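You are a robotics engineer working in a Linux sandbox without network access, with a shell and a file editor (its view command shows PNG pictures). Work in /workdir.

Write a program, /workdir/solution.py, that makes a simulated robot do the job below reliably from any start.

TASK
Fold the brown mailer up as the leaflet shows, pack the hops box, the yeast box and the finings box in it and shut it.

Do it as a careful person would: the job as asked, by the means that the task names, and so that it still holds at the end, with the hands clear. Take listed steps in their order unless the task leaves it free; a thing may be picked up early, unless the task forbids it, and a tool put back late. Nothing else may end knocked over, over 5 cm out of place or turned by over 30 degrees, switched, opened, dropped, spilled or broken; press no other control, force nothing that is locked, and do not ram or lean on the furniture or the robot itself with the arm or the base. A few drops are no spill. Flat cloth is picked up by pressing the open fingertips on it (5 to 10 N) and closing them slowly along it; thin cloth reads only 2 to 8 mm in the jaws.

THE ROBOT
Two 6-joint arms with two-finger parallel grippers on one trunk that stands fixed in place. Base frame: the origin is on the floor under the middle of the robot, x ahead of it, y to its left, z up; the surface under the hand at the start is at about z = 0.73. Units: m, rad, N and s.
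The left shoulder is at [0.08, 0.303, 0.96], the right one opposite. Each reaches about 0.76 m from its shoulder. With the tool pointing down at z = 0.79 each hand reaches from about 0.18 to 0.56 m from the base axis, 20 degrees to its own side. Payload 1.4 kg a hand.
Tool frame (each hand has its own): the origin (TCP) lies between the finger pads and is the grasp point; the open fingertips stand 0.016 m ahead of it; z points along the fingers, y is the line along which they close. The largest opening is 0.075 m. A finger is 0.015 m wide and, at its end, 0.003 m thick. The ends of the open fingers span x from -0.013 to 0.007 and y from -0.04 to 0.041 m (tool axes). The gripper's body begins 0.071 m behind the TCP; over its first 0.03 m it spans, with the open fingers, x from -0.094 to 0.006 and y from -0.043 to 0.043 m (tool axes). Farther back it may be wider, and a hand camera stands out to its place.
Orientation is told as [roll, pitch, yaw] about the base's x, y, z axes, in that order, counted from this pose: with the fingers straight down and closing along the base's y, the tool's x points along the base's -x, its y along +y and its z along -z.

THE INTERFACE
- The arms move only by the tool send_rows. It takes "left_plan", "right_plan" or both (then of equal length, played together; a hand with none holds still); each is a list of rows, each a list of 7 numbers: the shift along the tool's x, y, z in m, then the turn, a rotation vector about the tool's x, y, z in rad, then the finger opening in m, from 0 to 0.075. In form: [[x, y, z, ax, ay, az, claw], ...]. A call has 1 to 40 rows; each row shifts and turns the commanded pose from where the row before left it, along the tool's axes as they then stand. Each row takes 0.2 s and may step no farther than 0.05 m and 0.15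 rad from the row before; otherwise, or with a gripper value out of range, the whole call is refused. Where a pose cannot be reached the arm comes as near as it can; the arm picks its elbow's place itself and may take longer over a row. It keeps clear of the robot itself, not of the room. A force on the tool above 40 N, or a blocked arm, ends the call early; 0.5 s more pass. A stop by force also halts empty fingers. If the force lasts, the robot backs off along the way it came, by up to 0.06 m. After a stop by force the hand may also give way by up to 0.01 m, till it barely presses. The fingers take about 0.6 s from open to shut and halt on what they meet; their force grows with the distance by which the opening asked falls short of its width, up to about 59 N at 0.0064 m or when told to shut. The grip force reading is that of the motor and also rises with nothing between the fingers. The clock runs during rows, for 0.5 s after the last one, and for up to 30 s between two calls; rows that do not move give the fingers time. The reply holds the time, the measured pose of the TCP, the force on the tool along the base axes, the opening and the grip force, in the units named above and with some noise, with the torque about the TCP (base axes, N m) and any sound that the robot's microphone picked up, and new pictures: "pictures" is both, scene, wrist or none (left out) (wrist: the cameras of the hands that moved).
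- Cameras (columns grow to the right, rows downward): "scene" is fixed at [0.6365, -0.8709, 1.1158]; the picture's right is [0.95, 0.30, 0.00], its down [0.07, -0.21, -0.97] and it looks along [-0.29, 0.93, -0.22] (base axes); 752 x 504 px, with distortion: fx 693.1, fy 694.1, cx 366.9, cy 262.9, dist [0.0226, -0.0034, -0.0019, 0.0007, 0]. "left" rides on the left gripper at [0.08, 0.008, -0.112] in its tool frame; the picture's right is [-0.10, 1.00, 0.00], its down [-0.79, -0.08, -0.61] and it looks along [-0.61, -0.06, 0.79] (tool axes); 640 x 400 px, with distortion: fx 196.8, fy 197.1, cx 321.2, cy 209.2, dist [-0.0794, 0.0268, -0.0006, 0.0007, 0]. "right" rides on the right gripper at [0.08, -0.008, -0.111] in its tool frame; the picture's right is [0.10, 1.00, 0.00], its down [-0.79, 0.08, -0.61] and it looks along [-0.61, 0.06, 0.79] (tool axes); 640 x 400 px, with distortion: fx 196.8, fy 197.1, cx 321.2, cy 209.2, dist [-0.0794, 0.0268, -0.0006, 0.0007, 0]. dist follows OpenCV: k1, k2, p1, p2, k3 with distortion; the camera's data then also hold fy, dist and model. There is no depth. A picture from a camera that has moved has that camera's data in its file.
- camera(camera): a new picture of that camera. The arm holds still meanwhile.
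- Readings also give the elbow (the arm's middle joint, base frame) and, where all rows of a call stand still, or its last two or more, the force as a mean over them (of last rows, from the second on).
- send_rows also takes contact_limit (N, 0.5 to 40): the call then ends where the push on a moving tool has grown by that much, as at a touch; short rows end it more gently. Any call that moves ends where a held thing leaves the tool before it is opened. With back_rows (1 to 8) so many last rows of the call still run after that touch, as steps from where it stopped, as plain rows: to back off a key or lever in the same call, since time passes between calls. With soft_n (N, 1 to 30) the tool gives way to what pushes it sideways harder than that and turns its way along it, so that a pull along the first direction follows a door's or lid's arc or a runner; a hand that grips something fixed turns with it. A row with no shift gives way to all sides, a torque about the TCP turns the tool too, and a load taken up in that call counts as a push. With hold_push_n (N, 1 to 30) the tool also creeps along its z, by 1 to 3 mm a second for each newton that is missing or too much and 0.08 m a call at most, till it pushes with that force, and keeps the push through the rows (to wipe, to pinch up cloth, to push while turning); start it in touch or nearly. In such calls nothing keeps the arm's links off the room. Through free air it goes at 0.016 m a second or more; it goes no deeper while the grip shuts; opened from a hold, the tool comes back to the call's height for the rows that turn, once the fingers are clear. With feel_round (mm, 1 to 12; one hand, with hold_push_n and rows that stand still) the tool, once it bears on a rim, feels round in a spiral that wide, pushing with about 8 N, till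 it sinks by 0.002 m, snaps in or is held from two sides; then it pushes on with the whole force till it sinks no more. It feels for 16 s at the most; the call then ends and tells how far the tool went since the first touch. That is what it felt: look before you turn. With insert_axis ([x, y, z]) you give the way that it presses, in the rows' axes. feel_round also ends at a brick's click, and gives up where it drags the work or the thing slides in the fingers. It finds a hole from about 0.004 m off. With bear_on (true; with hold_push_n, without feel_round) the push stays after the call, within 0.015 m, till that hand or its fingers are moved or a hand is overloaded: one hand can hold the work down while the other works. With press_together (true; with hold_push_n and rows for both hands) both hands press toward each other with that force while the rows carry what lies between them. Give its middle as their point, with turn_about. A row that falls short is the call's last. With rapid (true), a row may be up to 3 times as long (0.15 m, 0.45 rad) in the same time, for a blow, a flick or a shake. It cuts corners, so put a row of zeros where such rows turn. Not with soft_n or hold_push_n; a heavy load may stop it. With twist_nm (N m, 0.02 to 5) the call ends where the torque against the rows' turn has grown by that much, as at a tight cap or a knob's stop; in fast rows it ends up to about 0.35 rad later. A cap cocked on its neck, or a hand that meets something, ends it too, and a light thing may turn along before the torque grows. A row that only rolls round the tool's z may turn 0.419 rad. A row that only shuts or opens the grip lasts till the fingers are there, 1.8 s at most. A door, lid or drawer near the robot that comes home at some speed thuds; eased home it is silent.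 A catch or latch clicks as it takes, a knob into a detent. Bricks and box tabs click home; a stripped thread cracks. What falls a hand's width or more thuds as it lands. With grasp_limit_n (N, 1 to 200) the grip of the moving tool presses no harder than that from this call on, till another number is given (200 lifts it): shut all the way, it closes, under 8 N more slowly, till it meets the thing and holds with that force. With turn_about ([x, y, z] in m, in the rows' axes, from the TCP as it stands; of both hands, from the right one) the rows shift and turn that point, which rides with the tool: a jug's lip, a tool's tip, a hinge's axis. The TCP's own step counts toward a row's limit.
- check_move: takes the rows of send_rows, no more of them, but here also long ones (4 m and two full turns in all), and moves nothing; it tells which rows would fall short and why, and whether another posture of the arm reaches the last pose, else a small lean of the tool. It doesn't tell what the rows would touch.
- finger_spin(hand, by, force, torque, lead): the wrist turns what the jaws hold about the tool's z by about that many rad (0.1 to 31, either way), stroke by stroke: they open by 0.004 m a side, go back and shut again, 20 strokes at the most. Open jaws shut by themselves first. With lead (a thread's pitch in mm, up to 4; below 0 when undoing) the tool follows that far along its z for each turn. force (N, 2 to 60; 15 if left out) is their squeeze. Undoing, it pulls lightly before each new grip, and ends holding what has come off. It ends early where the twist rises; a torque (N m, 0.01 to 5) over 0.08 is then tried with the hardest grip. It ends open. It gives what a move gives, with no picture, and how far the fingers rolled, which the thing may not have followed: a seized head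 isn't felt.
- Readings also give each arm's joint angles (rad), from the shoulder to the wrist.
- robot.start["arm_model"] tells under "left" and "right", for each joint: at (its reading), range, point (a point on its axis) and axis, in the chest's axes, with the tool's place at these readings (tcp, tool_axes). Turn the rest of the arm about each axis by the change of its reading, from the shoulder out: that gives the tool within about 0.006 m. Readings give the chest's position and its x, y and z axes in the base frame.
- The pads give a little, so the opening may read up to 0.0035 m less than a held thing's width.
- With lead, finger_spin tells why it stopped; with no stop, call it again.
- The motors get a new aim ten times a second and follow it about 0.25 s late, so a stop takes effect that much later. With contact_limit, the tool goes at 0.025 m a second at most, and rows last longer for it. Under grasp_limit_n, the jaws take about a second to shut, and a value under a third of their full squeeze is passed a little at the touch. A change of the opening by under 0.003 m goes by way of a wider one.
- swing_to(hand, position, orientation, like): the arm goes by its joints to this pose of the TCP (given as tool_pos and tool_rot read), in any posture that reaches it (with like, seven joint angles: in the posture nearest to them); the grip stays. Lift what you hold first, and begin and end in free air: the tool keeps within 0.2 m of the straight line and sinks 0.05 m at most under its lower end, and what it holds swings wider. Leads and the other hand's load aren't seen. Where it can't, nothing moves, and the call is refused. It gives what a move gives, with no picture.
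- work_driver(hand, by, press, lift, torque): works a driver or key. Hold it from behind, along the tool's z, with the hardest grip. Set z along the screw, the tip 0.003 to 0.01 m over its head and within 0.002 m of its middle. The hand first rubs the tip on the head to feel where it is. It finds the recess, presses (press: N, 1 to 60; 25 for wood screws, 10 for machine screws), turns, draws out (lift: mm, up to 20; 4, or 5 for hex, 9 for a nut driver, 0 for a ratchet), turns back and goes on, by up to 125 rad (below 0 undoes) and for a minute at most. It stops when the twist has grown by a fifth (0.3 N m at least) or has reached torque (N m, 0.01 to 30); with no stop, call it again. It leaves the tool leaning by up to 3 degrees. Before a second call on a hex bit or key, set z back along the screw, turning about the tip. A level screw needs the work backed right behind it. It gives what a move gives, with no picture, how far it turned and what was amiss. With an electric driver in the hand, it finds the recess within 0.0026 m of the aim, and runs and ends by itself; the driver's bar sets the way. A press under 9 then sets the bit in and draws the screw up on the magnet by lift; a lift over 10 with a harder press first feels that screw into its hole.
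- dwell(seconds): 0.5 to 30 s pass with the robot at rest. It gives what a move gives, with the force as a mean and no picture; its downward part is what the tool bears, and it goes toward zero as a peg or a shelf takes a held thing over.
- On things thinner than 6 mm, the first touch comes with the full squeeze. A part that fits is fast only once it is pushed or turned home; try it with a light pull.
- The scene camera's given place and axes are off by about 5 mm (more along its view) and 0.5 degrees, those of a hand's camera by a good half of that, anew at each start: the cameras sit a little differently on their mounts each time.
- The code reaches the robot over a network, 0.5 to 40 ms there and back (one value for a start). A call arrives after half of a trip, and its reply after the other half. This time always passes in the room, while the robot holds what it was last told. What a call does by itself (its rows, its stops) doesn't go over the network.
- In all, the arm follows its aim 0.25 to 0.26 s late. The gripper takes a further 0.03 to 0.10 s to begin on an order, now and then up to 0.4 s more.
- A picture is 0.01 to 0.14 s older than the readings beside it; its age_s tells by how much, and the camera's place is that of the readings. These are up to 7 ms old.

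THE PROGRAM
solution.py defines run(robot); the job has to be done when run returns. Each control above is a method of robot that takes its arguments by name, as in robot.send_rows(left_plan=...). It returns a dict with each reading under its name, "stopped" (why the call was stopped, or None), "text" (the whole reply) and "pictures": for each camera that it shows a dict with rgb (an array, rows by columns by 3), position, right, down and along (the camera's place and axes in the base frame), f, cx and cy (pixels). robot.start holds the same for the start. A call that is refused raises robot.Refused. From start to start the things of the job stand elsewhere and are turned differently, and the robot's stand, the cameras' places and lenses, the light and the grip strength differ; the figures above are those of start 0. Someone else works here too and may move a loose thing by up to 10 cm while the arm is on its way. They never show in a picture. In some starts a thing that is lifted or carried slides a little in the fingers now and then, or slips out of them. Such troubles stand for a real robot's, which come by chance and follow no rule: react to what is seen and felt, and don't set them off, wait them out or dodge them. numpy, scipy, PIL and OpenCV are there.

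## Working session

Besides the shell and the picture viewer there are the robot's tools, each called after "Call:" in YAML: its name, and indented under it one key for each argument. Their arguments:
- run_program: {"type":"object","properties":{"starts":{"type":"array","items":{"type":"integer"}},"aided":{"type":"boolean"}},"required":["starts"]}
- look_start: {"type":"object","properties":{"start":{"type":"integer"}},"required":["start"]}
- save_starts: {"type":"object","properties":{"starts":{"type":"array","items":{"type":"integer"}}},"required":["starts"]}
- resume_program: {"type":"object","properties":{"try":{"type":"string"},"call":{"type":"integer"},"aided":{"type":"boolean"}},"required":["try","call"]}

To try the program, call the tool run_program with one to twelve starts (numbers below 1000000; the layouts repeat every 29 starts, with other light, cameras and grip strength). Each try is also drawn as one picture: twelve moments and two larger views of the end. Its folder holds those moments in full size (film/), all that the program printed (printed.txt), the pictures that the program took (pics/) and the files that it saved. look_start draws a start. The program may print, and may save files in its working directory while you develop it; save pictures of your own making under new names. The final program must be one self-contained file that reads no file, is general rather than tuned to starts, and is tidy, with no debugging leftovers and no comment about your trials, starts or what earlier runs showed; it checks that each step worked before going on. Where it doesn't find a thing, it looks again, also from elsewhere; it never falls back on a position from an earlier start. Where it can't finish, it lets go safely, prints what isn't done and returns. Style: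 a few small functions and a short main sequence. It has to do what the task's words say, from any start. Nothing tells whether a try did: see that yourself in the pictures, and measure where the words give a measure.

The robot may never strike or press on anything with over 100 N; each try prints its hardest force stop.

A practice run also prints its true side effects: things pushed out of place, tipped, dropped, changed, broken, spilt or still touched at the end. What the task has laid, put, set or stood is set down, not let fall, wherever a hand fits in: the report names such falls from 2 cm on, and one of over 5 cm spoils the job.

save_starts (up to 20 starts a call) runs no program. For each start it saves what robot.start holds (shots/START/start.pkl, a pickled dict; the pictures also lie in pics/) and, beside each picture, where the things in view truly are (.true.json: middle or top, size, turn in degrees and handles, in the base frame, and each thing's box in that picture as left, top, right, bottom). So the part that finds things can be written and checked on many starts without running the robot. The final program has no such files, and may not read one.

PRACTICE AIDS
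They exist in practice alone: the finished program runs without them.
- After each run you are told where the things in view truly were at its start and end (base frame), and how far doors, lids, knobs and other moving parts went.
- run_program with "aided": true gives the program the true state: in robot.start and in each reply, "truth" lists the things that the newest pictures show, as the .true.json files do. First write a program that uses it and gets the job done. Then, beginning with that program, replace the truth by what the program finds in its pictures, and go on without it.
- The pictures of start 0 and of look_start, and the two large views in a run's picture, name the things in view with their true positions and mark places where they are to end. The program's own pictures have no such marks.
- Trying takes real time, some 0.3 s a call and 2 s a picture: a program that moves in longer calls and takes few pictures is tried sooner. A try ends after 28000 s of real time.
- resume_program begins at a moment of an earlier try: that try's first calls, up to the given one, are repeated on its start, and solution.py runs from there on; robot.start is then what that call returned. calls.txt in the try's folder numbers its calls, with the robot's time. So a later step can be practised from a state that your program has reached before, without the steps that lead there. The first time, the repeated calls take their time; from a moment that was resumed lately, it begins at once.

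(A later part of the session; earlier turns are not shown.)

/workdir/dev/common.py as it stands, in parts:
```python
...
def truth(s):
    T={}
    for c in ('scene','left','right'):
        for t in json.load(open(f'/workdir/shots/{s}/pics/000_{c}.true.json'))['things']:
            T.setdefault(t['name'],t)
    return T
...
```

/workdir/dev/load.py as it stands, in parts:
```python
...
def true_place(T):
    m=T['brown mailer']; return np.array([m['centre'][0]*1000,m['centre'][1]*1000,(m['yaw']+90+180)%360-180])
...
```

```bash
cd /workdir && cat src/e_fold.py
```

```text
# ---------------------------------------------------------------- folding

# How far ahead of the robot the mailer lies to be tipped, to be folded and packed, and to be shut.
TIPPING_X, WORK_X, SHUTTING_X = 405, 365, 400
SQUARE = (79, 104)


def drag(rig, mailer, place):
    """Drag the flat blank toward a place, under the fingertips of both hands."""
    def stop(side, spot, at, z=4, push=(0, 0, 0)):
        return np.r_[Mailer(at).stop(side, *spot, z)[:3], -70 * side, 0, -10, 0, push]

    def easiest(side):
        return max(((40, 135), (-30, 135), (95, 120), (190, 115)),
                   key=lambda spot: min(0.3, *(rig.arms[side].room(stop(side, spot, at)) for at in (mailer.place, place))))

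    def way(side):
        shift = (stop(side, spots[side], place) - stop(side, spots[side], mailer.place))[:2]
        ahead = shift / (np.linalg.norm(shift) + 3)
        lead = np.r_[ahead * 6, np.zeros(8)] + ground[side]
        return [stop(side, spots[side], at, 4, (*ahead * 4, -7)) + lead for at in np.linspace(mailer.place, beyond, 5)]

    spots, beyond = {side: easiest(side) for side in SIDES}, place + np.clip(0.3 * (place - mailer.place), -25, 25)
    ground = land(rig, {side: stop(side, spots[side], mailer.place) for side in SIDES})
    rig.move({side: way(side) for side in SIDES}, speed=70)  #D dragged
    rig.move({side: [at_height(arm.standing(0), z) for z in (6, 30)] for side, arm in rig.arms.items()})


def slide(rig, mailer, x):
    """Bring the flat blank into the lane, so far ahead of the robot and square to it."""
    place = np.array([x, rig.lane, 0])
    for leeway in np.linspace(1, 2, 7):
        if (np.abs(mailer.place - place) < leeway * np.array([12, 16, 4.5])).all():
            return
        attempt(rig, mailer, {}, drag, place)
    raise Trouble("the blank does not slide into reach")


def at_lid(mailer, side, wall, lid, along, v, lean, pitch, opening, under=0, push=(0, 0, 0)):
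    """A stop for jaws that come at the lid from its side, for these slopes of back wall and lid.

    Lean and pitch count as if the lid lay flat; the lower pad is so far under its outer face."""
    u = 61.4 + 69 * cos(wall) + along * cos(lid) + (under + 1.5) * sin(lid)
    z = 1.5 + 69 * sin(wall) + along * sin(lid) - (under + 1.5) * cos(lid)
    angles = Rotation.from_euler("YXY", (-lid, lean, pitch), degrees=True).as_euler("ZXY", degrees=True)
    return mailer.stop(side, u, v, z, *angles, opening, 1, push)


def lift_wing(rig, mailer, side):
    hold = mailer.stop(-side, 200, 115, 4, -20, -8, -32, push=(0, 0, -17))
    lift_edge(rig, side, across(mailer, side, 200, 87, pitch=-32), 61, hold)


def raise_lid(rig, mailer, side):
    """Lift a wing's edge, slide a finger under it, raise the lid by it and take the wing in the jaws."""
    def under_wing(turn):
        lean, pitch = blend(turn, {10: (-62, -15), 55: (-75, 25)})
        return at_lid(mailer, side, turn, turn, 76, 96, lean, pitch, 50, -3)

    if mailer.folds["back"] < 8 and mailer.folds["wing", side] < 18:
        achieve(rig, mailer, "the lid does not lift", {("wing", side): (9, 40)}, lift_wing, side, tries=4)
    height = np.clip(61 * sin(mailer.folds["wing", side]) - 4, 6.5, 10)
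    hold_down(rig, -side, on_base(mailer, -side, -8), 70)
    travel(rig, {side: at_lid(mailer, side, 0, 0, 76, 160, -62, -15, 50, -height - 2)}, 70)
    rig.move({side: [at_lid(mailer, side, 0, 0, 76, v, -62, -15, 50, -height) for v in (154, 98)]}, speed=50)  #D under
    rig.move({side: [under_wing(turn) for turn in np.linspace(5, 58, 8)] + [holding_wing(mailer, side, 53, 60, 15)] * 5})  #D pinched
    check_grip(rig, side)


def holding_wing(mailer, side, wall, lid, wing, force=0):
    push = (-force * sin(wall), 0, force * cos(wall))
    return opened(at_lid(mailer, side, wall, lid, 76, 96, wing - 90, 25, 3, -9 * sin(wing), push), 0)


def on_base(mailer, side, u):
    return mailer.stop(side, u, 65, 4.5, -90, 0, -30, 66, push=(0, 0, -11))


def on_side_flap(mailer, side):
    return mailer.stop(side, 10, 195, 5, -80, 0, -35, 66, push=(0, 0, -12))


def stand_back_wall(rig, mailer, side):
    """By the wing, fold the back wall far over, from where it springs back nearly upright."""
    raise_lid(rig, mailer, side)
    hold_down(rig, -side, on_side_flap(mailer, -side), 25)
    rig.move({side: [holding_wing(mailer, side, *step) for step in
                     ((70, 70, 12, 2), (90, 90, 5, 2), (108, 108, -5, 3), (122, 114, -15, 4), (138, 106, -15, 6))]}, speed=60)  #D over
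    rig.wait(10)
    mailer.folds["wing", side] = 0
    rig.move({side: [holding_wing(mailer, side, wall, wall, -5) for wall in (120, 100, 82)]})
    rig.move({side: [opened(rig.arms[side].stop, 75)] * 3 + [at_lid(mailer, side, 82, 82, 110, 175, -85, 20, 75, 36)]})


def raise_front_wall(rig, mailer, side):
    """Tip the blank back by its lid, take the front wall between open jaws and bend it up with them."""
    def tipping(slope, off=0):
        return on_lid(mailer, -side, slope, slope + mailer.folds["lid"], 60, 55, off)

    def flap(*where):
        return across(mailer, side, -61.4, 50, -90, -1, -28)(*where)

    def holding(turn):
        return flap(50 * cos(turn), 2 + 50 * sin(turn), turn - 90)

    hold_by_lid(rig, mailer, -side, TIPPING_X)
    release_lid(rig, mailer, -side)
    look(rig, mailer)
    wall = mailer.folds["back"]
    travel(rig, {-side: tipping(wall, 25), side: flap(79, 18, -28, 75)})
    rig.move({-side: [tipping(slope) for slope in np.linspace(wall, 45, 4)]}, speed=60)  #D tipped
    rig.move({side: [flap(68, 17, -32, 75), flap(42, 19, -38, 75)]
              + [flap(*blend(opening, {0: (27, 36), 40: (41, 21), 75: (42, 19)}), -38, opening)
                 for opening in (66, 57, 48, 40, 32, 24, 16, 8, 0, 0, 0)]}, speed=100)  #D pinched
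    check_grip(rig, side, 1, 20)
    rig.move({-side: [tipping(60), tipping(wall, 25), rest_stop(rig, -side)], side: [holding(55)] * 3}, speed=100)
    mailer.place = np.array([WORK_X, rig.lane, 0.0])
    rig.move({side: [holding(turn) for turn in (80, 95, 108)]}, speed=60)  #D bent
    rig.wait(4)
    rig.move({side: [holding(80), holding(60)] + [flap(35, 42, -30, 20)] * 2 + [flap(45, 85, -20, 20)]}, speed=100)


def push_front_wall(rig, mailer, side, peak, force=0):
    """Push the front wall over from outside to this slope, and bear on it there for a while with this force."""
    def behind(turn, force=0):
        return flap(56 * cos(turn) + 5 * sin(turn), 1.5 + 56 * sin(turn) - 4 * cos(turn), -10, 0,
                    force * sin(turn + 20), -force * cos(turn + 20))

    flap = across(mailer, side, -61.4, 22, -90, -1, -20)
    slope = mailer.folds["front"]
    travel(rig, {side: flap(69 * cos(slope) + 20, 54 * sin(slope) - 8, -4)}, 90)
    rig.move({side: [behind(turn, 2 * (turn > 100)) for turn in np.linspace(slope - 10, peak, 9)]}, speed=60)
    if force:
        bear_on(rig, side, behind(peak, force)[7:])
        rig.wait(10)
    rig.move({side: [behind(turn) for turn in np.linspace(peak - 5, 72, 4)] + [at_height(behind(72), 100)]}, speed=100)  #D stood


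def stand_front_wall(rig, mailer, side):
    """Fold the front wall far over, from where it springs back upright."""
    hold_by_lid(rig, mailer, -side)
    look(rig, mailer, sides=[side])
    push_front_wall(rig, mailer, side, 140, 21)
    release_lid(rig, mailer, -side)


def astride(mailer, side):
    """A stop that presses the card down on both sides of where a side's ears stand."""
    return mailer.stop(side, 0, 99, 4.5, 0, 1, -18, 66, push=(0, 0, -11))


def fold_back_ear(rig, mailer, side):
    """Sweep a back ear round to its wall, from where it springs back square."""
    def beside_ear(turn, radius=46):
        out, inward = radius * cos(turn) + 4.5 * sin(turn), radius * sin(turn) - 4.5 * cos(turn)
        u, z = 61.4 + 20 * cos(wall) - inward * sin(wall), 1.5 + 20 * sin(wall) + inward * cos(wall)
        return mailer.stop(side, u, 95 + out, max(z, 16), *blend(turn, {0: (5, -55, -10), 140: (30, -30, -22)}))

    wall = mailer.folds["back"]
    travel(rig, {side: beside_ear(-15, 90)}, 90)
    rig.move({side: [beside_ear(turn) for turn in np.linspace(-25, 156, 13)]}, speed=100)  #D ear
    rig.wait(7)
    rig.move({side: [beside_ear(turn) for turn in (140, 120, 100, 80)] + [beside_ear(65, 70), at_height(beside_ear(70, 85), 90)]})


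def fold_front_ear(rig, mailer, side):
    """Take a front ear in the jaws, turn it round to its wall and back till it stands square."""
    def on_ear(turn, opening=0, height=46):
        yaw = 90 - max(turn, 25)
        out, inward = 36 * cos(turn), 36 * sin(turn)
        u, z = inward * sin(wall) - height * cos(wall) - 61.4, 1.5 + inward * cos(wall) + height * sin(wall)
        angles = Rotation.from_euler("YZY", (wall - 90, yaw, -12), degrees=True).as_euler("ZXY", degrees=True)
        return mailer.stop(side, u, 95 + out, z, *angles, opening)

    wall, start = min(mailer.folds["front"], 84), mailer.folds["front ear", side]
    pinch = max(start + 25, 28)
    travel(rig, {side: on_ear(start + 5, 60, 85)}, 100)
    rig.move({side: [on_ear(start + 5, 60), on_ear(start + 10, 30)]
              + [on_ear(pinch, opening) for opening in (16, 8, 8, 0, 0)]
              + [on_ear(turn) for turn in np.linspace(pinch + 15, 160, 9)]}, speed=100)  #D ear
    rig.wait(7)
    rig.move({side: [on_ear(turn) for turn in np.linspace(145, 88, 5)] + [on_ear(88, 40)] * 3 + [on_ear(88, 40, 90)]})


def fold_ears(rig, mailer, side):
    hold_down(rig, -side, astride(mailer, -side))
    for name, fold in (("back ear", fold_back_ear), ("front ear", fold_front_ear)):
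        if not SQUARE[0] <= mailer.folds[name, side] <= SQUARE[1]:
            fold(rig, mailer, side)


def on_lid(mailer, side, wall, lid, along, v, off=0):
    """A stop for fingertips on the lid's inner face, or so far off it, for these slopes of back wall and lid."""
    u, z = 57 + 69 * cos(wall) + along * cos(lid) - off * sin(lid), 3 + 69 * sin(wall) + along * sin(lid) + off * cos(lid)
    return mailer.stop(side, u, v, z, -45, 0, -40)


def under_flap(mailer, side, turn, radius=127):
    """A stop for a finger that bears a side flap at this slope."""
    lean, below, opening = blend(turn, {15: (-52, 20, 0), 35: (-44, 14, 0), 60: (-35, 6, 50), 85: (-22, 3, 70)})
    return mailer.stop(side, -3, 98.3 + radius * cos(turn) + below * sin(turn), 1.5 + radius * sin(turn) - below * cos(turn),
                       0, lean, -25, opening, -1, (0, -0.6 * sin(turn), 0.6 * cos(turn)))


def lift_side(rig, mailer, side):
    """Tilt the mailer by the lid to get a finger under a side flap, and bend the flap up off the table."""
    hold = rig.arms[-side].stop
    tilt = at_lid(mailer, -side, 88, 80, 95, 83, -90, 16, 0, -1.5) - holding_lid(mailer, -side, 89, 82)
    travel(rig, {side: mailer.stop(side, -3, 262, 20, 0, -52, -25)}, 100)
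    rig.move({-side: [at_height(hold, hold[2]) + tilt]}, speed=60)
    rig.move({side: [under_flap(mailer, side, 16)]}, speed=80)
    rig.move({side: [under_flap(mailer, side, turn) for turn in (26, 32)], -side: [at_height(hold, hold[2]), hold]}, speed=60)
    rig.move({side: [under_flap(mailer, side, turn) for turn in (45, 58, 72, 58, 45, 30)] + [under_flap(mailer, side, 22, 175)]}, speed=120)


def is_straight(mailer, side):
    """Whether a side flap has not yet been bent over."""
    return mailer.folds["top", side] + mailer.folds["inner", side] < 60


def roll_side(rig, mailer, side):
    """Raise a straight side flap and roll it over the ears, with one finger behind it and one on its end."""
    def on_inner_wall(turn):
        lean, opening, radius = blend(turn, {110: (-20, 70, 52), 150: (-16, 70, 46), 180: (-20, 58, 37),
                                             200: (-14, 51, 42), 225: (-7, 43, 48), 250: (0, 30, 55)})
        return mailer.stop(side, -3, 91.3 + radius * cos(turn) + 2 * sin(turn), 70.5 + radius * sin(turn) - 3 * cos(turn),
                           0, lean, -28, opening, -1, (0, -1.5 * max(sin(turn), 0), 2 * cos(turn)))

    travel(rig, {side: under_flap(mailer, side, 20, 175)}, 100)
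    rig.move({side: [under_flap(mailer, side, turn) for turn in np.linspace(20, 95, 9)]
              + [on_inner_wall(turn) for turn in (110, 130, 150, 170)]}, speed=90)  #D raised
    rig.move({side: [on_inner_wall(turn) for turn in np.linspace(185, 248, 8)]}, speed=50)  #D rolled


def roll_side_again(rig, mailer, side):
    """Take a side flap that has sprung open between the jaws, and bring it over the ears."""
    def on_outer_wall(turn, radius=56, lean=-55, opening=75):
        return mailer.stop(side, -3, 98.3 + radius * cos(turn) + 1.5 * sin(turn), 1.5 + radius * sin(turn) - 1.5 * cos(turn),
                           0, lean, -28, opening, 1)

    slope = max(mailer.folds["outer", side] - 17, 7)
    steps = ((56, -52, 50), (55, -50, 29), (49, -33, 28), (39, -12, 28), (20, 0, 30))
    travel(rig, {side: on_outer_wall(0.8 * slope, 100)}, 150)
    rig.move({side: [on_outer_wall(turn) for turn in np.linspace(slope, 90, 6)]}, speed=90)  #D raised
    rig.move({side: [on_outer_wall(90, *step) for step in steps]}, speed=30)  #D rolled


def astride_wall(mailer, side, z, opening=0, inward=0):
    return mailer.stop(side, -3, 95 - inward, z, 0, 0, -28, opening)


def lock_wall(rig, mailer, side):
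    """Squeeze a rolled wall till its tabs are over their slots, and stroke them home."""
    steps = [(25, 24, 7), (27, 18, 4), (29, 12, 1)] + [(31, 0, 0)] * 4
    rig.move({side: [astride_wall(mailer, side, *step) for step in steps]}, speed=10, grasp_limit_n=40)  #D squeezed
    check_grip(rig, side, 6, 13)
    rig.move({side: [astride_wall(mailer, side, 30, 10.5)] * 2})
    rig.move({side: [astride_wall(mailer, side, 16)]}, speed=6, grasp_limit_n=14)  #D stroked
    rig.move({side: [astride_wall(mailer, side, z, 30) for z in (20, 20, 20, 90)]}, grasp_limit_n=200)  #D released


def fold_side(rig, mailer, side):
    """Fold a side wall while the other hand holds the lid and keeps the back wall upright."""
    hold_by_lid(rig, mailer, -side)
    look(rig, mailer, sides=[side])
    if mailer.folds["outer", side] < 14 and is_straight(mailer, side):
        lift_side(rig, mailer, side)
        look(rig, mailer, {("outer", side): (14, 40)}, [side])
    if mailer.folds["outer", side] < 80:
        if mailer.folds["front"] < 85:
            push_front_wall(rig, mailer, side, 93)
        back = mailer.folds["back"]
        lack = holding_lid(mailer, -side, np.clip(160 - 0.8 * back, 90, 96), 90) - holding_lid(mailer, -side, back, 90)
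        rig.move({-side: [rig.arms[-side].stop + lack]}, speed=30)  #D upright
        (roll_side if is_straight(mailer, side) else roll_side_again)(rig, mailer, side)
    else:
        travel(rig, {side: astride_wall(mailer, side, 25, 30)}, 100)
    lock_wall(rig, mailer, side)
    release_lid(rig, mailer, -side)


def build_side(rig, mailer, side):
    """Fold a side wall till it is seen to stand and its tabs are heard to click."""
    wall, clicks = {("outer", side): (82, 98), ("top", side): (30, 150), ("inner", side): (30, 150)}, rig.clicks
    if not any(attempt(rig, mailer, wall, fold_side, side) and rig.clicks > clicks for _ in range(4)):
        raise Trouble("a side wall does not lock")
    mailer.folds |= dict.fromkeys([*wall, ("back ear", side), ("front ear", side)], 90)


def holding_lid(mailer, side, wall, lid, push=(0, 0, 0)):
    return at_lid(mailer, side, wall, lid, 90, 58, -90, 25, 0, -1.5, push)


def around_lid(mailer, side, wall, lid, v, opening):
    """A stop for jaws that have the lid's plane midway between them."""
    place = at_lid(mailer, side, wall, lid, 90, v, -90, 25, 0, -1.5)[:3]
    angles = at_lid(mailer, side, wall, 84 - opening / 10, 90, v, opening / 7 - 90, 25, 0)[3:6]
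    return np.r_[place, angles, opening, 0, 0, 0]


def hold_by_lid(rig, mailer, side, x=WORK_X):
    """Take the lid in the jaws, stand the back wall upright, and by it bring the mailer to its place and press it down."""
    slopes = {0: (90, 84), 75: (mailer.folds["back"], mailer.folds["back"] + mailer.folds["lid"])}
    travel(rig, {side: around_lid(mailer, side, *slopes[75], 170, 75)})
    rig.move({side: [around_lid(mailer, side, *blend(opening, slopes), 58, opening)
                     for opening in (*np.linspace(75, 0, 8), 0, 0)]}, speed=120)
    check_grip(rig, side)
    mailer.place = np.array([x, rig.lane, 0.0])
    lid = 90 + np.clip(mailer.folds["lid"], -8, 0)
    rig.move({side: [holding_lid(mailer, side, 90, lid), holding_lid(mailer, side, 89, lid - 1, (0, 0, -9))]}, speed=60)  #D lid held
    mailer.folds["back"] = 89


def release_lid(rig, mailer, side):
    rig.move({side: [holding_lid(mailer, side, 86, 84)] + [around_lid(mailer, side, 84, 82, 58, 75)] * 2
              + [around_lid(mailer, side, 78, 74, v, 75) for v in (70, 170)]})


def fold_up(rig, mailer):
    """Stand the back and front walls up, turn their ears in and roll the side walls over them."""
    firm = rig.firm_side
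    achieve(rig, mailer, "the back wall does not stand", {"back": (62, 90), "lid": (-30, 10)}, stand_back_wall, -firm)
    achieve(rig, mailer, "the front wall does not lift", {"front": (28, 80)}, raise_front_wall, firm)
    upright = {"front": (83, 97)} | {("front ear", side): (-40, 10) for side in SIDES}
    achieve(rig, mailer, "the front wall does not stand", upright, stand_front_wall, firm)
    for side in (RIGHT, LEFT):
        ears = {(name, side): SQUARE for name in ("back ear", "front ear")}
        achieve(rig, mailer, "the ears do not stay in", ears, fold_ears, side)
    for side in SIDES:
        build_side(rig, mailer, side)
```

```bash
cd /workdir && cat src/f_pack.py src/g_shut.py src/h_main.py
```

```text
# ---------------------------------------------------------------- the boxes

# Where along v each box goes in the mailer, in the order of packing.
BOX_SLOT = {"hops": 51, "finings": -56, "yeast": -5}
# Places from which the hands look for a box: x, y, z, yaw, lean and pitch of the left one.
LOOKOUTS = ((480, 260, 190, 0, 0, -25), (350, 330, 200, 0, 0, -5), (260, 330, 190, 0, 0, 15),
            (190, 450, 190, 40, 0, 12), (420, 340, 200, 40, 0, -15), (520, 240, 200, -45, 0, -25))
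CARRY_HEIGHT = 50
BESIDE_LID = 215


def side_for(rig, place):
    return LEFT if place[1] > rig.lane else RIGHT


def heading(arm, place):
    return np.degrees(np.arctan2(place[1] - arm.foot[1, 3], place[0] - arm.foot[0, 3]))


def grasp_for(arm, name, place, goal=None):
    """The easiest stop at which a hand can take a box across its width, and then set it down at a goal."""
    def room(stop):
        ends = [stop] if goal is None else [stop, np.r_[goal[:2], 0, goal[2], 0, stop[5:]]]
        return min(0.12, *(arm.room(at_height(end, z)) for end in ends for z in (5, CARRY_HEIGHT)))

    ahead = heading(arm, place)
    yaw = ahead + (place[2] - ahead + 90) % 180 - 90
    options = sorted(product(range(-24, 25, 8), (0, 5, -5, 9, -9), range(10, -51, -5)),
                     key=lambda option: abs(option[0]) + 3 * abs(option[1]) + abs(option[2] + 25))
    return max((np.r_[place[:2], 5 + abs(lean) / 3, yaw + skew, lean, pitch, min(BOX_SIZE[name][1] + 24 + abs(skew), 75), 0, 0, 0]
                for skew, lean, pitch in options), key=room)


def beside(rig, side, x, y, pitch=-25, opening=0):
    """A stop at carrying height near a place, with the hand turned straight ahead and clear of the standing lid."""
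    y = rig.lane + side * max(side * (y - rig.lane), BESIDE_LID)
    return np.array([np.clip(x, 380, 540), y, CARRY_HEIGHT, 0, 0, pitch, opening, 0, 0, 0], float)


def find_box(rig, name):
    """Look for a box on the table, from one place after another."""
    for lookout in LOOKOUTS:
        stops = {side: Mailer((0, rig.lane, 0)).stop(side, *lookout, 75) for side in SIDES}
        travel(rig, stops, pictures="wrist")
        place = spot_box(rig.pictures(), name)
        if place is not None:
            travel(rig, {side: rest_stop(rig, side) for side in SIDES})
            return place
    raise Trouble(f"the {name} box is not to be seen")


def take_box(rig, side, name, grasp, near):
    """Close the jaws on a box and lift it to a stop near by."""
    width = BOX_SIZE[name][1]
    rig.move({side: [at_height(grasp, 45)]})
    rig.move({side: [grasp] + [opened(grasp, 0)] * 7}, speed=40, grasp_limit_n=25)
    rig.move({side: [opened(at_height(grasp, 40), 0), opened(near, 0)]}, speed=120)
    check_grip(rig, side, width - 6, width + 4)
    rig.arms[side].way_back = [opened(stop, 0) for stop in (at_height(near, 100), at_height(grasp, 40), grasp)]


def pick(rig, name, place, goal=None):
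    """Take a box that was last seen at a place, after a close look at it; the side of the hand that holds it."""
    just_found = None
    for _ in range(6):
        side = side_for(rig, place)
        arm = rig.arms[side]
        grasp = grasp_for(arm, name, place, goal)
        near = beside(rig, side, *grasp[[0, 1, 5, 6]])
        rig.move({side: [rest_stop(rig, side), at_height(near, 70)] + [at_height(grasp, CARRY_HEIGHT)] * 5}, pictures="wrist")
        seen = spot_box(rig.pictures(), name)
        report_box(name, seen, grasp)  #D
        seen = just_found if seen is None else seen
        if seen is not None and np.linalg.norm(seen[:2] - place[:2]) < 20 and abs(sin(seen[2] - place[2])) < 0.3:
            grasp[[0, 1, 3]] += *(seen - place)[:2], (seen[2] - place[2] + 90) % 180 - 90
            with suppress(Interrupted):
                take_box(rig, side, name, grasp, near)
                return side
        rig.move({side: [arm.standing(75)] * 3 + [at_height(arm.standing(75), CARRY_HEIGHT), near, rest_stop(rig, side)]},
                 grasp_limit_n=200)
        just_found = find_box(rig, name) if seen is None else None
        place = just_found if seen is None else seen
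    raise Trouble(f"the {name} box cannot be picked up")


def set_down(rig, side, name, stop, up):
    """Lower the box in a hand to a stop, let it go and rise to another stop."""
    width = BOX_SIZE[name][1]
    rig.arms[side].way_back = []
    check_grip(rig, side, width - 6, width + 4)
    rig.move({side: [stop]}, speed=30)  #D set
    rig.move({side: [opened(stop, width + 5)] * 3 + [opened(up, width + 5)]}, speed=80, grasp_limit_n=200)


def choose_lane(rig, mailer, free):
    """Choose the lane so that the blank has room on the table; how far ahead it is to lie while it is flat."""
    def cost(place):
        x, y = place
        flat = cells_under_blank((x + 12, y, 0)) & (GRID[..., 0] > x - 30)
        return np.sum((flat | cells_in(WORK_X - 60, WORK_X + 70, y - 275, y + 275)) & ~free) + abs(y) - x / 2

    def firmness(side):
        return min(0.7, free[cells_in(x - 25, x + 45, rig.lane + 180 * side, rig.lane + 210 * side)].mean())

    x, rig.lane = min(product(range(265, 326, 10), range(-80, 81, 10)), key=cost)
    rig.firm_side = max((RIGHT, LEFT), key=firmness)
    return x


def cells_in(near, far, right, left):
    return cells_under(list(product((near, far), (right, left))))


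def cells_under_box(name, place):
    return cells_under(carry(on_table(*place), CORNERS * BOX_SIZE[name]))


def clear_the_way(rig, mailer, boxes, free, x):
    """Set aside each box that the card or the hands would sweep, or that the standing lid would bar the way to."""
    y = rig.lane
    busy = np.any([cells_under_blank(place) for place in np.linspace(mailer.place, (x, y, 0), 9)]
                  + [cells_in(x - 135, TIPPING_X + 75, y - 255, y + 255), cells_in(x + 165, x + 285, y, y - 245 * rig.firm_side),
                     cells_in(WORK_X - 35, WORK_X + 55, y - 300, y + 300)], axis=0)
    for name in sorted(boxes, key=lambda name: -abs(boxes[name][1] - y)):
        for _ in range(3):
            arm = rig.arms[side_for(rig, boxes[name])]
            grasp = grasp_for(arm, name, boxes[name])
            camera = carry(hand_frame(grasp), CAMERA_END)
            barred = abs(grasp[1] - y) < 175 or abs(grasp[5] + 30) > 10 or camera[0] < WORK_X + 150 and abs(camera[1] - y) < 190
            if not barred and not (cells_under_box(name, boxes[name]) & busy).any():
                break
            others = np.any([cells_under_box(other, place) for other, place in boxes.items() if other != name], axis=0)
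            try:
                boxes[name] = park(rig, name, boxes[name], free & ~busy & ~grown(others, 25))
                break
            except Interrupted:
                let_go(rig)
                boxes[name] = find_box(rig, name)


def park(rig, name, place, free):
    """Move a box to the nearest free spot within easy reach; its place there."""
    arm = rig.arms[side_for(rig, place)]
    room = cv2.distanceTransform(np.uint8(free), cv2.DIST_L2, 5) * 5
    reach = np.linalg.norm((GRID - arm.foot[:3, 3])[..., :2], axis=2)
    lack = (np.maximum(50 - room, 0) + np.maximum(BESIDE_LID - arm.side * (GRID[..., 1] - rig.lane), 0)
            + np.maximum(np.abs(reach - 470) - 130, 0) + np.maximum(330 - GRID[..., 0], 0))
    cost = lack ** 2 + 2 * np.maximum(75 - room, 0) + np.linalg.norm(GRID[..., :2] - place[:2], axis=2)
    spot = GRID[np.unravel_index(cost.argmin(), cost.shape)]
    goal = np.r_[spot[:2], heading(arm, spot)]
    note("park", name, place, goal, lack.ravel()[cost.argmin()])  #D
    side = pick(rig, name, place, goal)
    stop = np.r_[goal[:2], 5, goal[2], 0, rig.arms[side].stop[5:]]
    rig.move({side: [at_height(stop, CARRY_HEIGHT), at_height(stop, 20)]}, speed=120)
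    set_down(rig, side, name, stop, at_height(stop, CARRY_HEIGHT))
    rig.move({side: [rest_stop(rig, side)]})
    return goal


def put_in(rig, mailer, side, name):
    """Set the box that a hand holds down in the mailer."""
    def inside(z, opening=0):
        rise = max(z - 20, 0)
        return mailer.stop(side, -6 - 0.6 * (pitch + 25) - 0.1 * rise, (v - sin(lean) * rise) * side, z, 0, lean * side, pitch, opening)

    (length, width, _), v, taken = BOX_SIZE[name], BOX_SLOT[name], rig.arms[side].stop[5]
    lean, pitch = v / 5, np.clip(taken, -35, -20)
    floor = 8 + (abs(sin(lean)) * width + abs(sin(pitch - taken)) * length) / 2
    rig.move({side: [mailer.stop(side, -10, BESIDE_LID, CARRY_HEIGHT, 0, 0, pitch), mailer.stop(side, -35, 190, floor + 88, 0, 0, pitch),
                     mailer.stop(side, -35, v * side * 0.7, floor + 88, 0, lean * side, pitch), inside(floor + 78), inside(floor + 18)]}, speed=150)
    set_down(rig, side, name, inside(floor), inside(floor + 18))
    rig.move({side: [inside(95, width)]})


def pack(rig, mailer, name, place):
    """Put a box in the mailer and see from above that it lies there."""
    for _ in range(3):
        side = pick(rig, name, place)
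        attempt(rig, mailer, {}, put_in, side, name)
        above = mailer.stop(side, -12, -15, 140, -90, 0, 0, 75)
        rig.move({side: [at_height(above, 170), above], -side: [rest_stop(rig, -side)] * 2}, pictures="wrist")
        seen = spot_box(rig.pictures(), name, 3)
        report_box(name, seen, mailer.place)  #D
        rig.move({side: [at_height(above, 170), rest_stop(rig, side)]})
        place = find_box(rig, name) if seen is None else seen
        if np.linalg.norm(place[:2] - mailer.place[:2]) < 85:
            return
    raise Trouble(f"the {name} box does not stay in the hand")


# ---------------------------------------------------------------- shutting

HALF_SHUT = 33


def on_wing(mailer, side, lid, wing=None, off=0, opening=0, force=0):
    """A stop for jaws on a wing's front corner, or so far off it, for these folds of lid and wing."""
    folds = dict(back=90, lid=lid, wing=wing or min(mailer.folds["wing", side] + 10, 88))
    return mailer.stop_on(side, folds, (210 + 0.77 * off, 127 + 0.64 * off, 1.5), (0, -90, 54), opening, push=(0, 0, -force))


def tuck_wings(rig, mailer):
    """Take both wings in the jaws, turn them in and lower the lid till they are between the side walls."""
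    lid = mailer.folds["lid"] + mailer.folds["back"] - 90
    travel(rig, {side: on_wing(mailer, side, lid, off=60, opening=60) for side in SIDES})
    rig.move({side: [on_wing(mailer, side, lid, opening=opening) for opening in (60, 30, 0, 0, 0, 0)] for side in SIDES},
             speed=100, grasp_limit_n=200)  #D wings pinched
    for side in SIDES:
        check_grip(rig, side)
    mailer.place = np.array([SHUTTING_X, rig.lane, 0.0])
    steps = ((-8, None), (-8, 50), (-3, 75), (3, 94), (12, 94), (20, 94), (30, 94), (42, 94))
    if min(mailer.folds["wing", side] for side in SIDES) > 68:
        steps = ((lid, 94), (30, 94), (42, 94))
    rig.move({side: [on_wing(mailer, side, lid, force=-2)] + [on_wing(mailer, side, *step, force=3) for step in steps]
              for side in SIDES}, speed=60)  #D lowered
    rig.wait(6)
    rig.move({side: [on_wing(mailer, side, HALF_SHUT, 90, force=3)] for side in SIDES}, speed=60)  #D eased
    mailer.folds |= {"back": 90, "lid": HALF_SHUT, ("wing", LEFT): 88, ("wing", RIGHT): 88}


def leave_wing(rig, mailer, side):
    steps = [(HALF_SHUT, 88, 0, opening) for opening in (0, 20, 20, 20)] + [(HALF_SHUT, 88, 38, 20), (30, 50, 52, 20)]
    rig.move({side: [on_wing(mailer, side, *step) for step in steps]})  #D left wing


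def around_wing(mailer, side, lean=-90, opening=62, off=0, force=0):
    """A stop for jaws with the half shut lid on one pad, or so far off it, and the edge of its wing on the other."""
    return mailer.stop_on(side, dict(back=90, lid=HALF_SHUT), (202, 72, -off), (0, lean, 20), opening, 1, (0, 0, -force))


def hold_by_wing(rig, mailer, side):
    """Take the half shut lid and its wing between the jaws."""
    travel(rig, {side: around_wing(mailer, side, -108, 75, 20)})
    rig.move({side: [around_wing(mailer, side, lean, 75) for lean in (-106, -100, -90)]
              + [opened(around_wing(mailer, side, force=force), 50) for force in (0, 0, 0, 0, 7)]},
             speed=60, grasp_limit_n=20)  #D wing held
    check_grip(rig, side, 56, 68)


def release_wing(rig, mailer, side):
    rig.move({side: [around_wing(mailer, side, lean, 75) for lean in (-90, -90, -100, -106)]
              + [around_wing(mailer, side, -108, 75, 20), rest_stop(rig, side)]})  #D alone


def astride_tuck(mailer, side, lid, tuck, along, lean, gap, on_flap=0, on_top=0):
    """A stop with one finger so far along the tuck flap and the other a gap off the lid, and the push on each."""
    opening = np.clip((along * sin(tuck) + 1.5 * (1 - cos(tuck)) + gap) / cos(lid - lean), 30, 75)
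    u = 61.4 - 119.7 * sin(lid) - along * sin(lid + tuck) + 1.5 * cos(lid + tuck)
    z = 70.5 + 119.7 * cos(lid) + along * cos(lid + tuck) + 1.5 * sin(lid + tuck)
    push = (-on_flap * cos(lid + tuck) - on_top * cos(lid), 0, -on_flap * sin(lid + tuck) - on_top * sin(lid))
    return mailer.stop(side, u, 32, z, -90, lean, -30, opening, -1, push)


def fold_tuck(rig, mailer, side):
    """Push the tuck flap over till it lies between the jaws with the lid."""
    steps = ((-3, 51, -15, 20, 0), (14, 51, -15, 20, 4), (27, 50, -15, 20, 4.5), (40, 50, -12, 20, 4.5), (55, 49, -3, 20, 4.5),
             (70, 48, 8, 20, 4.5), (90, 46, 12, 12, 5), (110, 44, 10, 6, 5), (121, 43, 8, 4, 5), (132, 42, 8, 0, 5))
    travel(rig, {side: astride_tuck(mailer, side, HALF_SHUT, -25, 52, -8, 20)}, 240)
    rig.move({side: [astride_tuck(mailer, side, HALF_SHUT, *step) for step in steps]}, speed=60)  #D tuck
    rig.wait(6)
    rig.move({side: [astride_tuck(mailer, side, HALF_SHUT, 130, 42, 8, 0, 0, 1)]})


def on_top(mailer, side, lid, lean=0, opening=70, force=2):
    return mailer.stop(side, 61.4 - 88 * sin(lid) + 1.5 * cos(lid), 32, 72 + 88 * cos(lid), -90, lean, -30, opening, 1, (0, 0, -force))


def lower_lid(rig, mailer, side):
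    """Lower the lid between the jaws till the tuck flap is behind the front wall."""
    steps = ((44, 129, 41, 17), (55, 128, 40, 26), (66, 122, 37, 30), (71, 108, 30, 24))
    rig.move({side: [astride_tuck(mailer, side, *step, 0, 0, 3) for step in steps]}, speed=60)  #D lid
    rig.move({side: [on_top(mailer, side, 72, 12, 55), on_top(mailer, side, 76, 3, 65)]}, speed=40)


def shut_lid(rig, mailer, side):
    """Turn the wings in, then the tuck flap, and press the lid down; a lid that is nearly shut is only pressed."""
    if mailer.folds["lid"] < 48:
        tuck_wings(rig, mailer)
        leave_wing(rig, mailer, -side)
        hold_by_wing(rig, mailer, -side)
        leave_wing(rig, mailer, side)
        fold_tuck(rig, mailer, side)
        release_wing(rig, mailer, -side)
        lower_lid(rig, mailer, side)
    else:
        travel(rig, {side: on_top(mailer, side, 60, force=0), -side: rest_stop(rig, -side)}, 170)
    rig.move({side: [on_top(mailer, side, 84), on_top(mailer, side, 92, force=3)]}, speed=40)  #D pressed
    rig.wait(8)
    rig.move({side: [on_top(mailer, side, 84, force=0), at_height(on_top(mailer, side, 84), 140)]}, speed=60)  #D free


def shut(rig, mailer):
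    """Shut the lid till neither it nor its flaps are seen to stand out."""
    flaps = dict.fromkeys(["lid", "tuck", ("wing", LEFT), ("wing", RIGHT)], (84, 96))
    for _ in range(3):
        attempt(rig, mailer, flaps, shut_lid, LEFT)
        if mailer.folds["lid"] > 85 and min(mailer.folds[name] for name in flaps) > 55:
            return
    raise Trouble("the lid does not stay shut")


# ---------------------------------------------------------------- the job

def prepare(rig):
    """Find everything and make room; the mailer, lying flat in its lane, and the places of the boxes."""
    for side in sorted(SIDES, key=lambda side: -side * rig.arms[side].stop[1]):
        rig.swing(side, np.array([340, 260 * side, 200, 0, 0, -10, 75, 0, 0, 0.0]))
    mailer, pictures = survey(rig)
    bare = map_table(rig, mailer, pictures)
    boxes = {name: spot_box(pictures, name) for name in BOX_SLOT}
    boxes = {name: find_box(rig, name) if place is None else place for name, place in boxes.items()}
    covered = np.any([cells_under_blank(mailer.place)] + [cells_under_box(*box) for box in boxes.items()], axis=0)
    free = bare | grown(covered, 15)
    x = choose_lane(rig, mailer, free)
    note("lane", x, rig.lane)  #D
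    clear_the_way(rig, mailer, boxes, free, x)
    look(rig, mailer)
    slide(rig, mailer, x)
    return mailer, boxes


def run(robot):
    rig, undone = Rig(robot), ["folding the mailer", *(f"packing the {name} box" for name in BOX_SLOT), "shutting it"]
    try:
        mailer, boxes = prepare(rig)
        fold_up(rig, mailer)
        del undone[0]
        for name, place in boxes.items():
            pack(rig, mailer, name, place)
            del undone[0]
        shut(rig, mailer)
        print("The mailer is folded, packed and shut.")
    except (Trouble, robot.Refused) as trouble:
        let_go(rig)
        print(f"Stopped because {trouble}. Not done: {', '.join(undone)}.")
```

```bash
cd /workdir && cat dev/t31.py dev/t33.py dev/ed.py dev/load.py; ls dev; ls; ls runs 2>/dev/null | tail -20; cat src/z_dev.py | head -80; cat dev/x21.py
```

```text
from load import *
ims=[]
for s in map(int,sys.argv[1:]):
    m,P=surveyed(s);bare=map_table(RIG,m,P);boxes={n:spot_box(P,n) for n in BOX_SLOT}
    free=bare|grown(np.any([cells_under_blank(m.place)]+[cells_under_box(*b) for b in boxes.items() if b[1] is not None],axis=0),15)
    x=choose_lane(RIG,m,free);print(s,x,RIG.lane)
    im=np.uint8(np.stack([free*120+bare*60]*3,-1));im=cv2.resize(im,None,fx=3,fy=3,interpolation=0)
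    px=lambda p:np.int32((np.asarray(p)[...,1::-1]-GRID[0,0,1::-1])/5*3+1)
    for pl,c in (((x,RIG.lane,0),(255,0,0)),((WORK_X,RIG.lane,0),(0,0,255))):
        for n,pn in PANELS.items(): cv2.polylines(im,[px(carry(on_table(*pl),np.c_[pn[3],np.zeros(len(pn[3]))]))],True,c,1)
    ims.append(np.ascontiguousarray(im[::-1,::-1]))
save('a.png',tile(ims,2))
from load import *
class R: start=start(0)
rig=Rig(R);arm=rig.arms[1]
def hw(m,wall,lid,wing,pitch): return at_lid(m,1,wall,lid,76,96,wing-90,pitch,3,-9*sin(wing))
for x,y in ((285,0),(325,0),(285,45),(295,80),(345,80),(295,-60)):
    m=Mailer((x,y,0));print(x,y)
    for pitch in (25,35):
        print('  ',pitch,*[arm.joints_for(hw(m,*s,pitch))[[0,3,4,5]] for s in ((90,90,5),(122,114,-15),(138,106,-15),(138,106,-5))],round(arm.room(hw(m,138,106,-15,pitch)),2))
def sub(f,*pairs):
    f='/workdir/'+f;s=open(f).read()
    for a,b in zip(pairs[::2],pairs[1::2]):
        assert a in s,a
        s=s.replace(a,b)
    open(f,'w').write(s)
def func(f,name,new):
    "replace a top-level def/class"
    import re
    f='/workdir/'+f;s=open(f).read();m=re.search(r'^(def|class) %s\b.*?(?=^\S|\Z)'%name,s,re.S|re.M)
    s=s[:m.start()]+(new.strip()+'\n\n\n' if new else '')+s[m.end():] if m else s.rstrip()+'\n\n\n'+new.strip()
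    open(f,'w').write(s.rstrip()+'\n')
import glob,pickle,time,sys,os
os.environ.setdefault('OMP_NUM_THREADS','1');os.environ.setdefault('OPENBLAS_NUM_THREADS','1')
for _f in sorted(glob.glob('/workdir/src/[a-y]_*.py')): exec(compile(open(_f).read(),_f,'exec'))
np.set_printoptions(precision=2,suppress=True,linewidth=220)
from common import truth,start,save,tile
def true_place(T):
    m=T['brown mailer']; return np.array([m['centre'][0]*1000,m['centre'][1]*1000,(m['yaw']+90+180)%360-180])
class FA: pass
class D: pass
class RIG: arms={1:FA(),-1:FA()}
class Frozen(Picture):
    def camera(s): return s.mount
    @property
    def hand_mask(s): return MASKS[s.name]
class _R: start=start(0)
MASKS={p.arm.name:p.hand_mask for p in Rig(_R).pictures() if p.arm}
def thaw(d):
    p=Frozen.__new__(Frozen);p.__dict__.update(d,arm={'left':RIG.arms[1],'right':RIG.arms[-1]}.get(d['name']));return p
def surveyed(s):
    tr,pl,P=pickle.load(open('/workdir/cache/cal2_%d.pkl'%s,'rb'));return Mailer(pl),[thaw(p) for p in P]
def runlog(r): return pickle.load(open(sorted(glob.glob('/workdir/runs/%s'%r))[-1]+'/log.pkl','rb'))
an1.py
an2.py
an3.py
an4.py
an5.py
an6.py
an7.py
common.py
e1.py
e2.py
e3.py
e4.py
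e5.py
e6.py
e7.py
e8.py
ed.py
fit0.py
fk.txt
from.txt
geo.py
kin.py
lg.py
lib0.py
load.py
ov.py
par
pics.py
shot.py
sim.py
t1.py
t10.py
t11.py
t12.py
t13.py
t14.py
t15.py
t16.py
t17.py
t18.py
t19.py
t2.py
t20.py
t21.py
t22.py
t23.py
t24.py
t25.py
t26.py
t28.py
t29.py
t3.py
t30.py
t31.py
t32.py
t33.py
t4.py
t5.py
t6.py
t7.py
t8.py
t9.py
top.py
tr.py
x1.py
x10.py
x11.py
x12.py
x13.py
x14.py
x15.py
x16.py
x17.py
x2.py
x20.py
x21.py
x22.py
x23.py
x24.py
x25.py
x26.py
x27.py
x28.py
x3.py
x4.py
x5.py
x6.py
x7.py
x8.py
x9.py
__pycache__
cache
dev
final
mk
nt
pics
runs
shots
solution.py
src
src_048
start0
v
067_start17
067_start2
067_start3
067_start4
068_start3
069_start3
070_start3
071_start3
072_start0
072_start1
072_start4
072_start5
072_start6
072_start7
073_start0
073_start10
073_start11
073_start7
073_start8
073_start9

# ---- dev
LOCAL=False
import os,pickle,time,traceback,sys,linecache,itertools
np.set_printoptions(precision=1,suppress=True,linewidth=220)
START=int(os.getcwd().split('start')[-1].split('/')[0]) if 'start' in os.getcwd() else -1
RUN=os.path.basename(os.getcwd())
TN={'front wall':'front','back wall':'back','lid':'lid','tuck flap':'tuck'}
for _s in SIDES:
    for _a,_b in (('front ear','front ear'),('back ear','back ear'),('outer wall','outer'),('wall top','top'),('inner wall','inner'),('lid wing','wing')): TN[SIDE_NAME[_s]+' '+_a]=(_b,_s)
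def short(k): return k[:2].upper() if isinstance(k,str) else SIDE_NAME[k[1]][0]+''.join(w[0] for w in k[0].split())
class D:
    log=[];folds=dict.fromkeys(PANELS,0.0);place=np.zeros(3);tilt=0;z=0;n=0;things={};seen=set();G=np.eye(4);m=None;rig=None;probe='scene';boxes={}
def gauged(t,off=0):
    F=D.G@on_table(t['centre'][0]*1000,t['centre'][1]*1000,t['yaw']+off);return np.r_[F[:2,3],np.degrees(np.arctan2(F[1,0],F[0,0]))]
def note(*a):
    a=[x.round().astype(int) if isinstance(x,np.ndarray) else x for x in a]
    print(D.n,*a,**({} if LOCAL else dict(file=open('notes.txt','a'))))
_take=Rig.take
def take(self,reply):
    _take(self,reply);D.n+=1;D.rig=self;D.seen=set()
    if 'truth' in reply and (reply['pictures'] or LOCAL):
        for t in reply['truth']:
            n=t['name'].replace('brown mailer ','');D.things[n]=t;D.seen.add(TN.get(n,n))
            if n in TN: D.folds[TN[n]]=t['now']
            if n=='brown mailer': D.place=gauged(t,90);D.tilt=t['tilt'];D.z=t['centre'][2]*1000-731
    extra=[l for l in reply['text'].split('\n') if l and not l.startswith(('t:','left_','right_','chest','left joints','right joints','stops so far'))]
    if extra: note('  #',' / '.join(extra).replace('approached as far as the arm can: ','')[:200])
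    D.log.append(dict(n=D.n,t=reply['t'],folds=dict(D.folds),place=D.place,tilt=D.tilt,z=D.z,seen=D.seen,pictures=self.pictures(),tips={s:a.tip for s,a in self.arms.items()},stops={s:a.stop for s,a in self.arms.items()},opening={s:a.opening for s,a in self.arms.items()},force={s:reply[a.name+'_ft_force'] for s,a in self.arms.items()},things=dict(D.things)))
Rig.take=take
_move=Rig.move
def move(self,ways,**kw):
    f=sys._getframe(1);line=linecache.getline(f.f_code.co_filename,next(itertools.islice(f.f_code.co_positions(),f.f_lasti//2,None))[1]);tag=line.partition('#D ')[2].strip()
    if tag and D.probe and 'pictures' not in kw: kw['pictures']=D.probe
    _move(self,ways,**kw)
    if tag: show(self,D.m,tag,*[s for s in SIDES if s in ways or self.arms[s].stop[7:].any()])
Rig.move=move
def show(rig,m,tag,*sides):
    M=np.linalg.inv(on_table(*m.place));out=[]
    for s in sides:
        a=rig.arms[s];out.append('%s e%s w%.0f F%.0f g%.0f'%(a.name[0],(M[:3,:3]@(a.tip[:3,3]-a.stop[:3])).round(0).astype(int),a.opening,np.linalg.norm(rig.reply[a.name+'_ft_force']),rig.reply[a.name+'_finger_force']))
    if 'brown mailer' in D.seen: out+=['m',np.r_[carry(M,[*D.place[:2],0])[:2],D.place[2]-m.place[2]]]+(['tilt',D.tilt] if D.tilt else [])
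    note(' ',tag,*out,' '.join('%s=%.0f'%(short(k),v) for k,v in D.folds.items() if k in D.seen and abs(v)>2.5 and not (k[0] in ('front ear','back ear','outer','top','inner') and abs(v-90)<5)))
def report(m,share,ranges):
    D.m=m;D.log[-1]['m']=(m.place,dict(m.folds))
    note('look t%d %.2f'%(D.rig.reply['t'],share),m.place,*(['err',m.place-D.place] if 'brown mailer' in D.seen else []),' '.join('%s %.0f%s'%(short(k),m.folds[k],'(%+.0f)'%(m.folds[k]-D.folds[k]) if k in D.seen and abs(m.folds[k]-D.folds[k])>2.5 else '') for k in ranges))
    if not LOCAL: pickle.dump(({s:a.__dict__ for s,a in D.rig.arms.items()},D.rig.lane,D.G,D.folds,m.__dict__,D.things),open('state_%d.pkl'%D.n,'wb'))
def report_box(name,seen,ref):
    t=D.things.get(name+' box');e=None
    if seen is not None and name+' box' in D.seen: e=seen-gauged(t);e[2]=(e[2]+90)%180-90
    note(name,seen,'err',e,ref[:7])
def restore(robot,run,n):
    import glob
    rig=Rig(robot);m=D.m=Mailer((0,0,0));A,rig.lane,D.G,D.folds,m.__dict__,D.things=pickle.load(open(glob.glob('/workdir/runs/%03d_start%d/state_%d.pkl'%(run,START,n))[0],'rb'))
    for s in SIDES: rig.arms[s].__dict__.update(A[s])
    D.n=n-1;rig.take(robot.start);return rig,m
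_survey=survey
def survey(rig):
    m,P=_survey(rig);D.m=m
    if 'brown mailer' in D.things: D.G=np.eye(4);D.G=on_table(*m.place)@np.linalg.inv(on_table(*gauged(D.things['brown mailer'],90)));D.place=m.place.copy()
    pickle.dump(({s:a.trim for s,a in rig.arms.items()},m.place,[freeze(p) for p in P]),open('/workdir/cache/cal2_%d.pkl'%START,'wb'))
    for e in D.log: e['pictures']=[]
    return m,P
def freeze(p): return dict(rgb=p.rgb,lens=p.lens,distortion=p.distortion,mount=p.camera(),name=p.arm.name if p.arm else 'scene')
job=run
def run(robot):
    try: trial(robot)
    except Exception: traceback.print_exc(limit=-2)
    pickle.dump([{**e,'pictures':[freeze(p) for p in e['pictures']]} for e in D.log],open('log.pkl','wb'))
def restore_cal(robot):
    rig=Rig(robot);tr,pl,P=pickle.load(open('/workdir/cache/cal2_%d.pkl'%START,'rb'));m=D.m=Mailer(pl)
    class Frozen(Picture):
        def camera(s): return s.mount
    Q=[]
    for d in P:
        p=Frozen.__new__(Frozen);p.__dict__.update(d,arm=rig.arms[1 if d['name']=='left' else -1]);Q.append(p)
    for s in SIDES: rig.arms[s].trim=tr[s];rig.arms[s].restart(75)
    return rig,m,Q,map_table(rig,m,Q)
def trial(robot):
    if not LOCAL: return job(robot)
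    rig,m=begin(robot);slide(rig,m,OPT.get('x1',325));fold_up(rig,m)
    if OPT.get('boxes'):
        for n in BOX_SLOT: pack(rig,m,n,spot_box(0,n))
    shut(rig,m)
```

```bash
cd /workdir/dev && cat common.py && python - <<'E'
from load import *
for s in range(29):
    T=truth(s)
    o={k:v for k,v in T.items() if 'mailer' not in k and k not in('hops box','yeast box','finings box')}
    print(s,true_place(T).round(),[(k[:14],(np.array(v.get('centre',v.get('top')))[:2]*1000).round().astype(int).tolist(),(np.array(v['size'])*1000).round().astype(int).tolist(),round(v.get('yaw',0))) for k,v in o.items()])
E
```

```text
import json,pickle,numpy as np,cv2
def truth(s):
    T={}
    for c in ('scene','left','right'):
        for t in json.load(open(f'/workdir/shots/{s}/pics/000_{c}.true.json'))['things']:
            T.setdefault(t['name'],t)
    return T
def start(s): return pickle.load(open(f'/workdir/shots/{s}/start.pkl','rb'))
def save(name,rgb): cv2.imwrite('/workdir/v/'+name,np.ascontiguousarray(rgb[...,::-1]) if rgb.ndim==3 else rgb)
def tile(ims,n):
    h=max(i.shape[0] for i in ims);w=max(i.shape[1] for i in ims)
    out=np.zeros((h*((len(ims)+n-1)//n),w*n,3),np.uint8)
    for k,i in enumerate(ims): out[k//n*h:k//n*h+i.shape[0],k%n*w:k%n*w+i.shape[1]]=i
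    return out
from scipy.spatial.transform import Rotation as Rot
np.set_printoptions(precision=4,suppress=True,linewidth=200)
def camR(p): return np.array([p['right'],p['down'],p['along']]).T
def K(p): return np.array([[p['f'],0,p['cx']],[0,p['fy'],p['cy']],[0,0,1.]])
def proj(p,X,R=None,t=None):
    R=camR(p) if R is None else R; t=np.array(p['position']) if t is None else t
    c=(X-t)@R; z=np.maximum(c[...,2],1e-4); x=c[...,0]/z; y=c[...,1]/z; r=x*x+y*y; k1,k2,p1,p2,k3=p['dist']
    g=1+k1*r+k2*r*r
    return np.stack([p['f']*(x*g+2*p1*x*y+p2*(r+2*x*x))+p['cx'],p['fy']*(y*g+p1*(r+2*y*y)+2*p2*x*y)+p['cy']],-1)
def frame(T):
    m=T['brown mailer']; return np.array([*m['centre'][:2],0.73]),Rot.from_euler('z',m['yaw']+90,degrees=True).as_matrix()
def ortho(p,o,M,sc=2,U=(-150,330),V=(-260,260),z=3,R=None,t=None):
    u=np.arange(U[1],U[0],-1/sc);v=np.arange(V[1],V[0],-1/sc); uu,vv=np.meshgrid(u,v,indexing='ij')
    X=o+np.stack([uu,vv,np.full_like(uu,z)],-1)@M.T/1000
    q=proj(p,X,R,t).astype(np.float32)
    return cv2.remap(p['rgb'],q[...,0],q[...,1],cv2.INTER_CUBIC)
0 [250. 151.  43.] []
1 [332. 103.  12.] []
2 [292. -99.   1.] []
3 [ 289. -109.   -1.] []
4 [370. -76. -13.] []
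5 [296.  29.  18.] [('folded green t', [357, -495], [286, 372, 20], -89)]
6 [391. -47.  -2.] []
7 [271.  78. -17.] [('folded green t', [357, -445], [286, 372, 20], -89)]
8 [375.  93. -13.] [('folded green t', [457, -495], [286, 372, 20], -89)]
9 [363. -63.  21.] []
10 [286. -19.   6.] []
11 [310.  47. -20.] []
12 [265. -25. -17.] []
13 [347. 104.  13.] []
14 [ 316. -143.  -17.] []
15 [344.  44.  18.] []
16 [286.   6.   9.] [('folded green t', [357, -545], [286, 372, 20], -89)]
17 [393.  -4. -36.] []
18 [307.  51. -34.] []
19 [405.  13.  14.] []
20 [292. -24.   1.] []
21 [257.  35.   4.] []
22 [355. -37.  25.] [('folded green t', [407, -595], [286, 372, 20], -89)]
23 [294.  -9.  -3.] []
24 [315.  10.  12.] []
25 [327. -71. -13.] []
26 [257. -61.   0.] []
27 [282. -68.   3.] []
28 [299.  46.   6.] []
```

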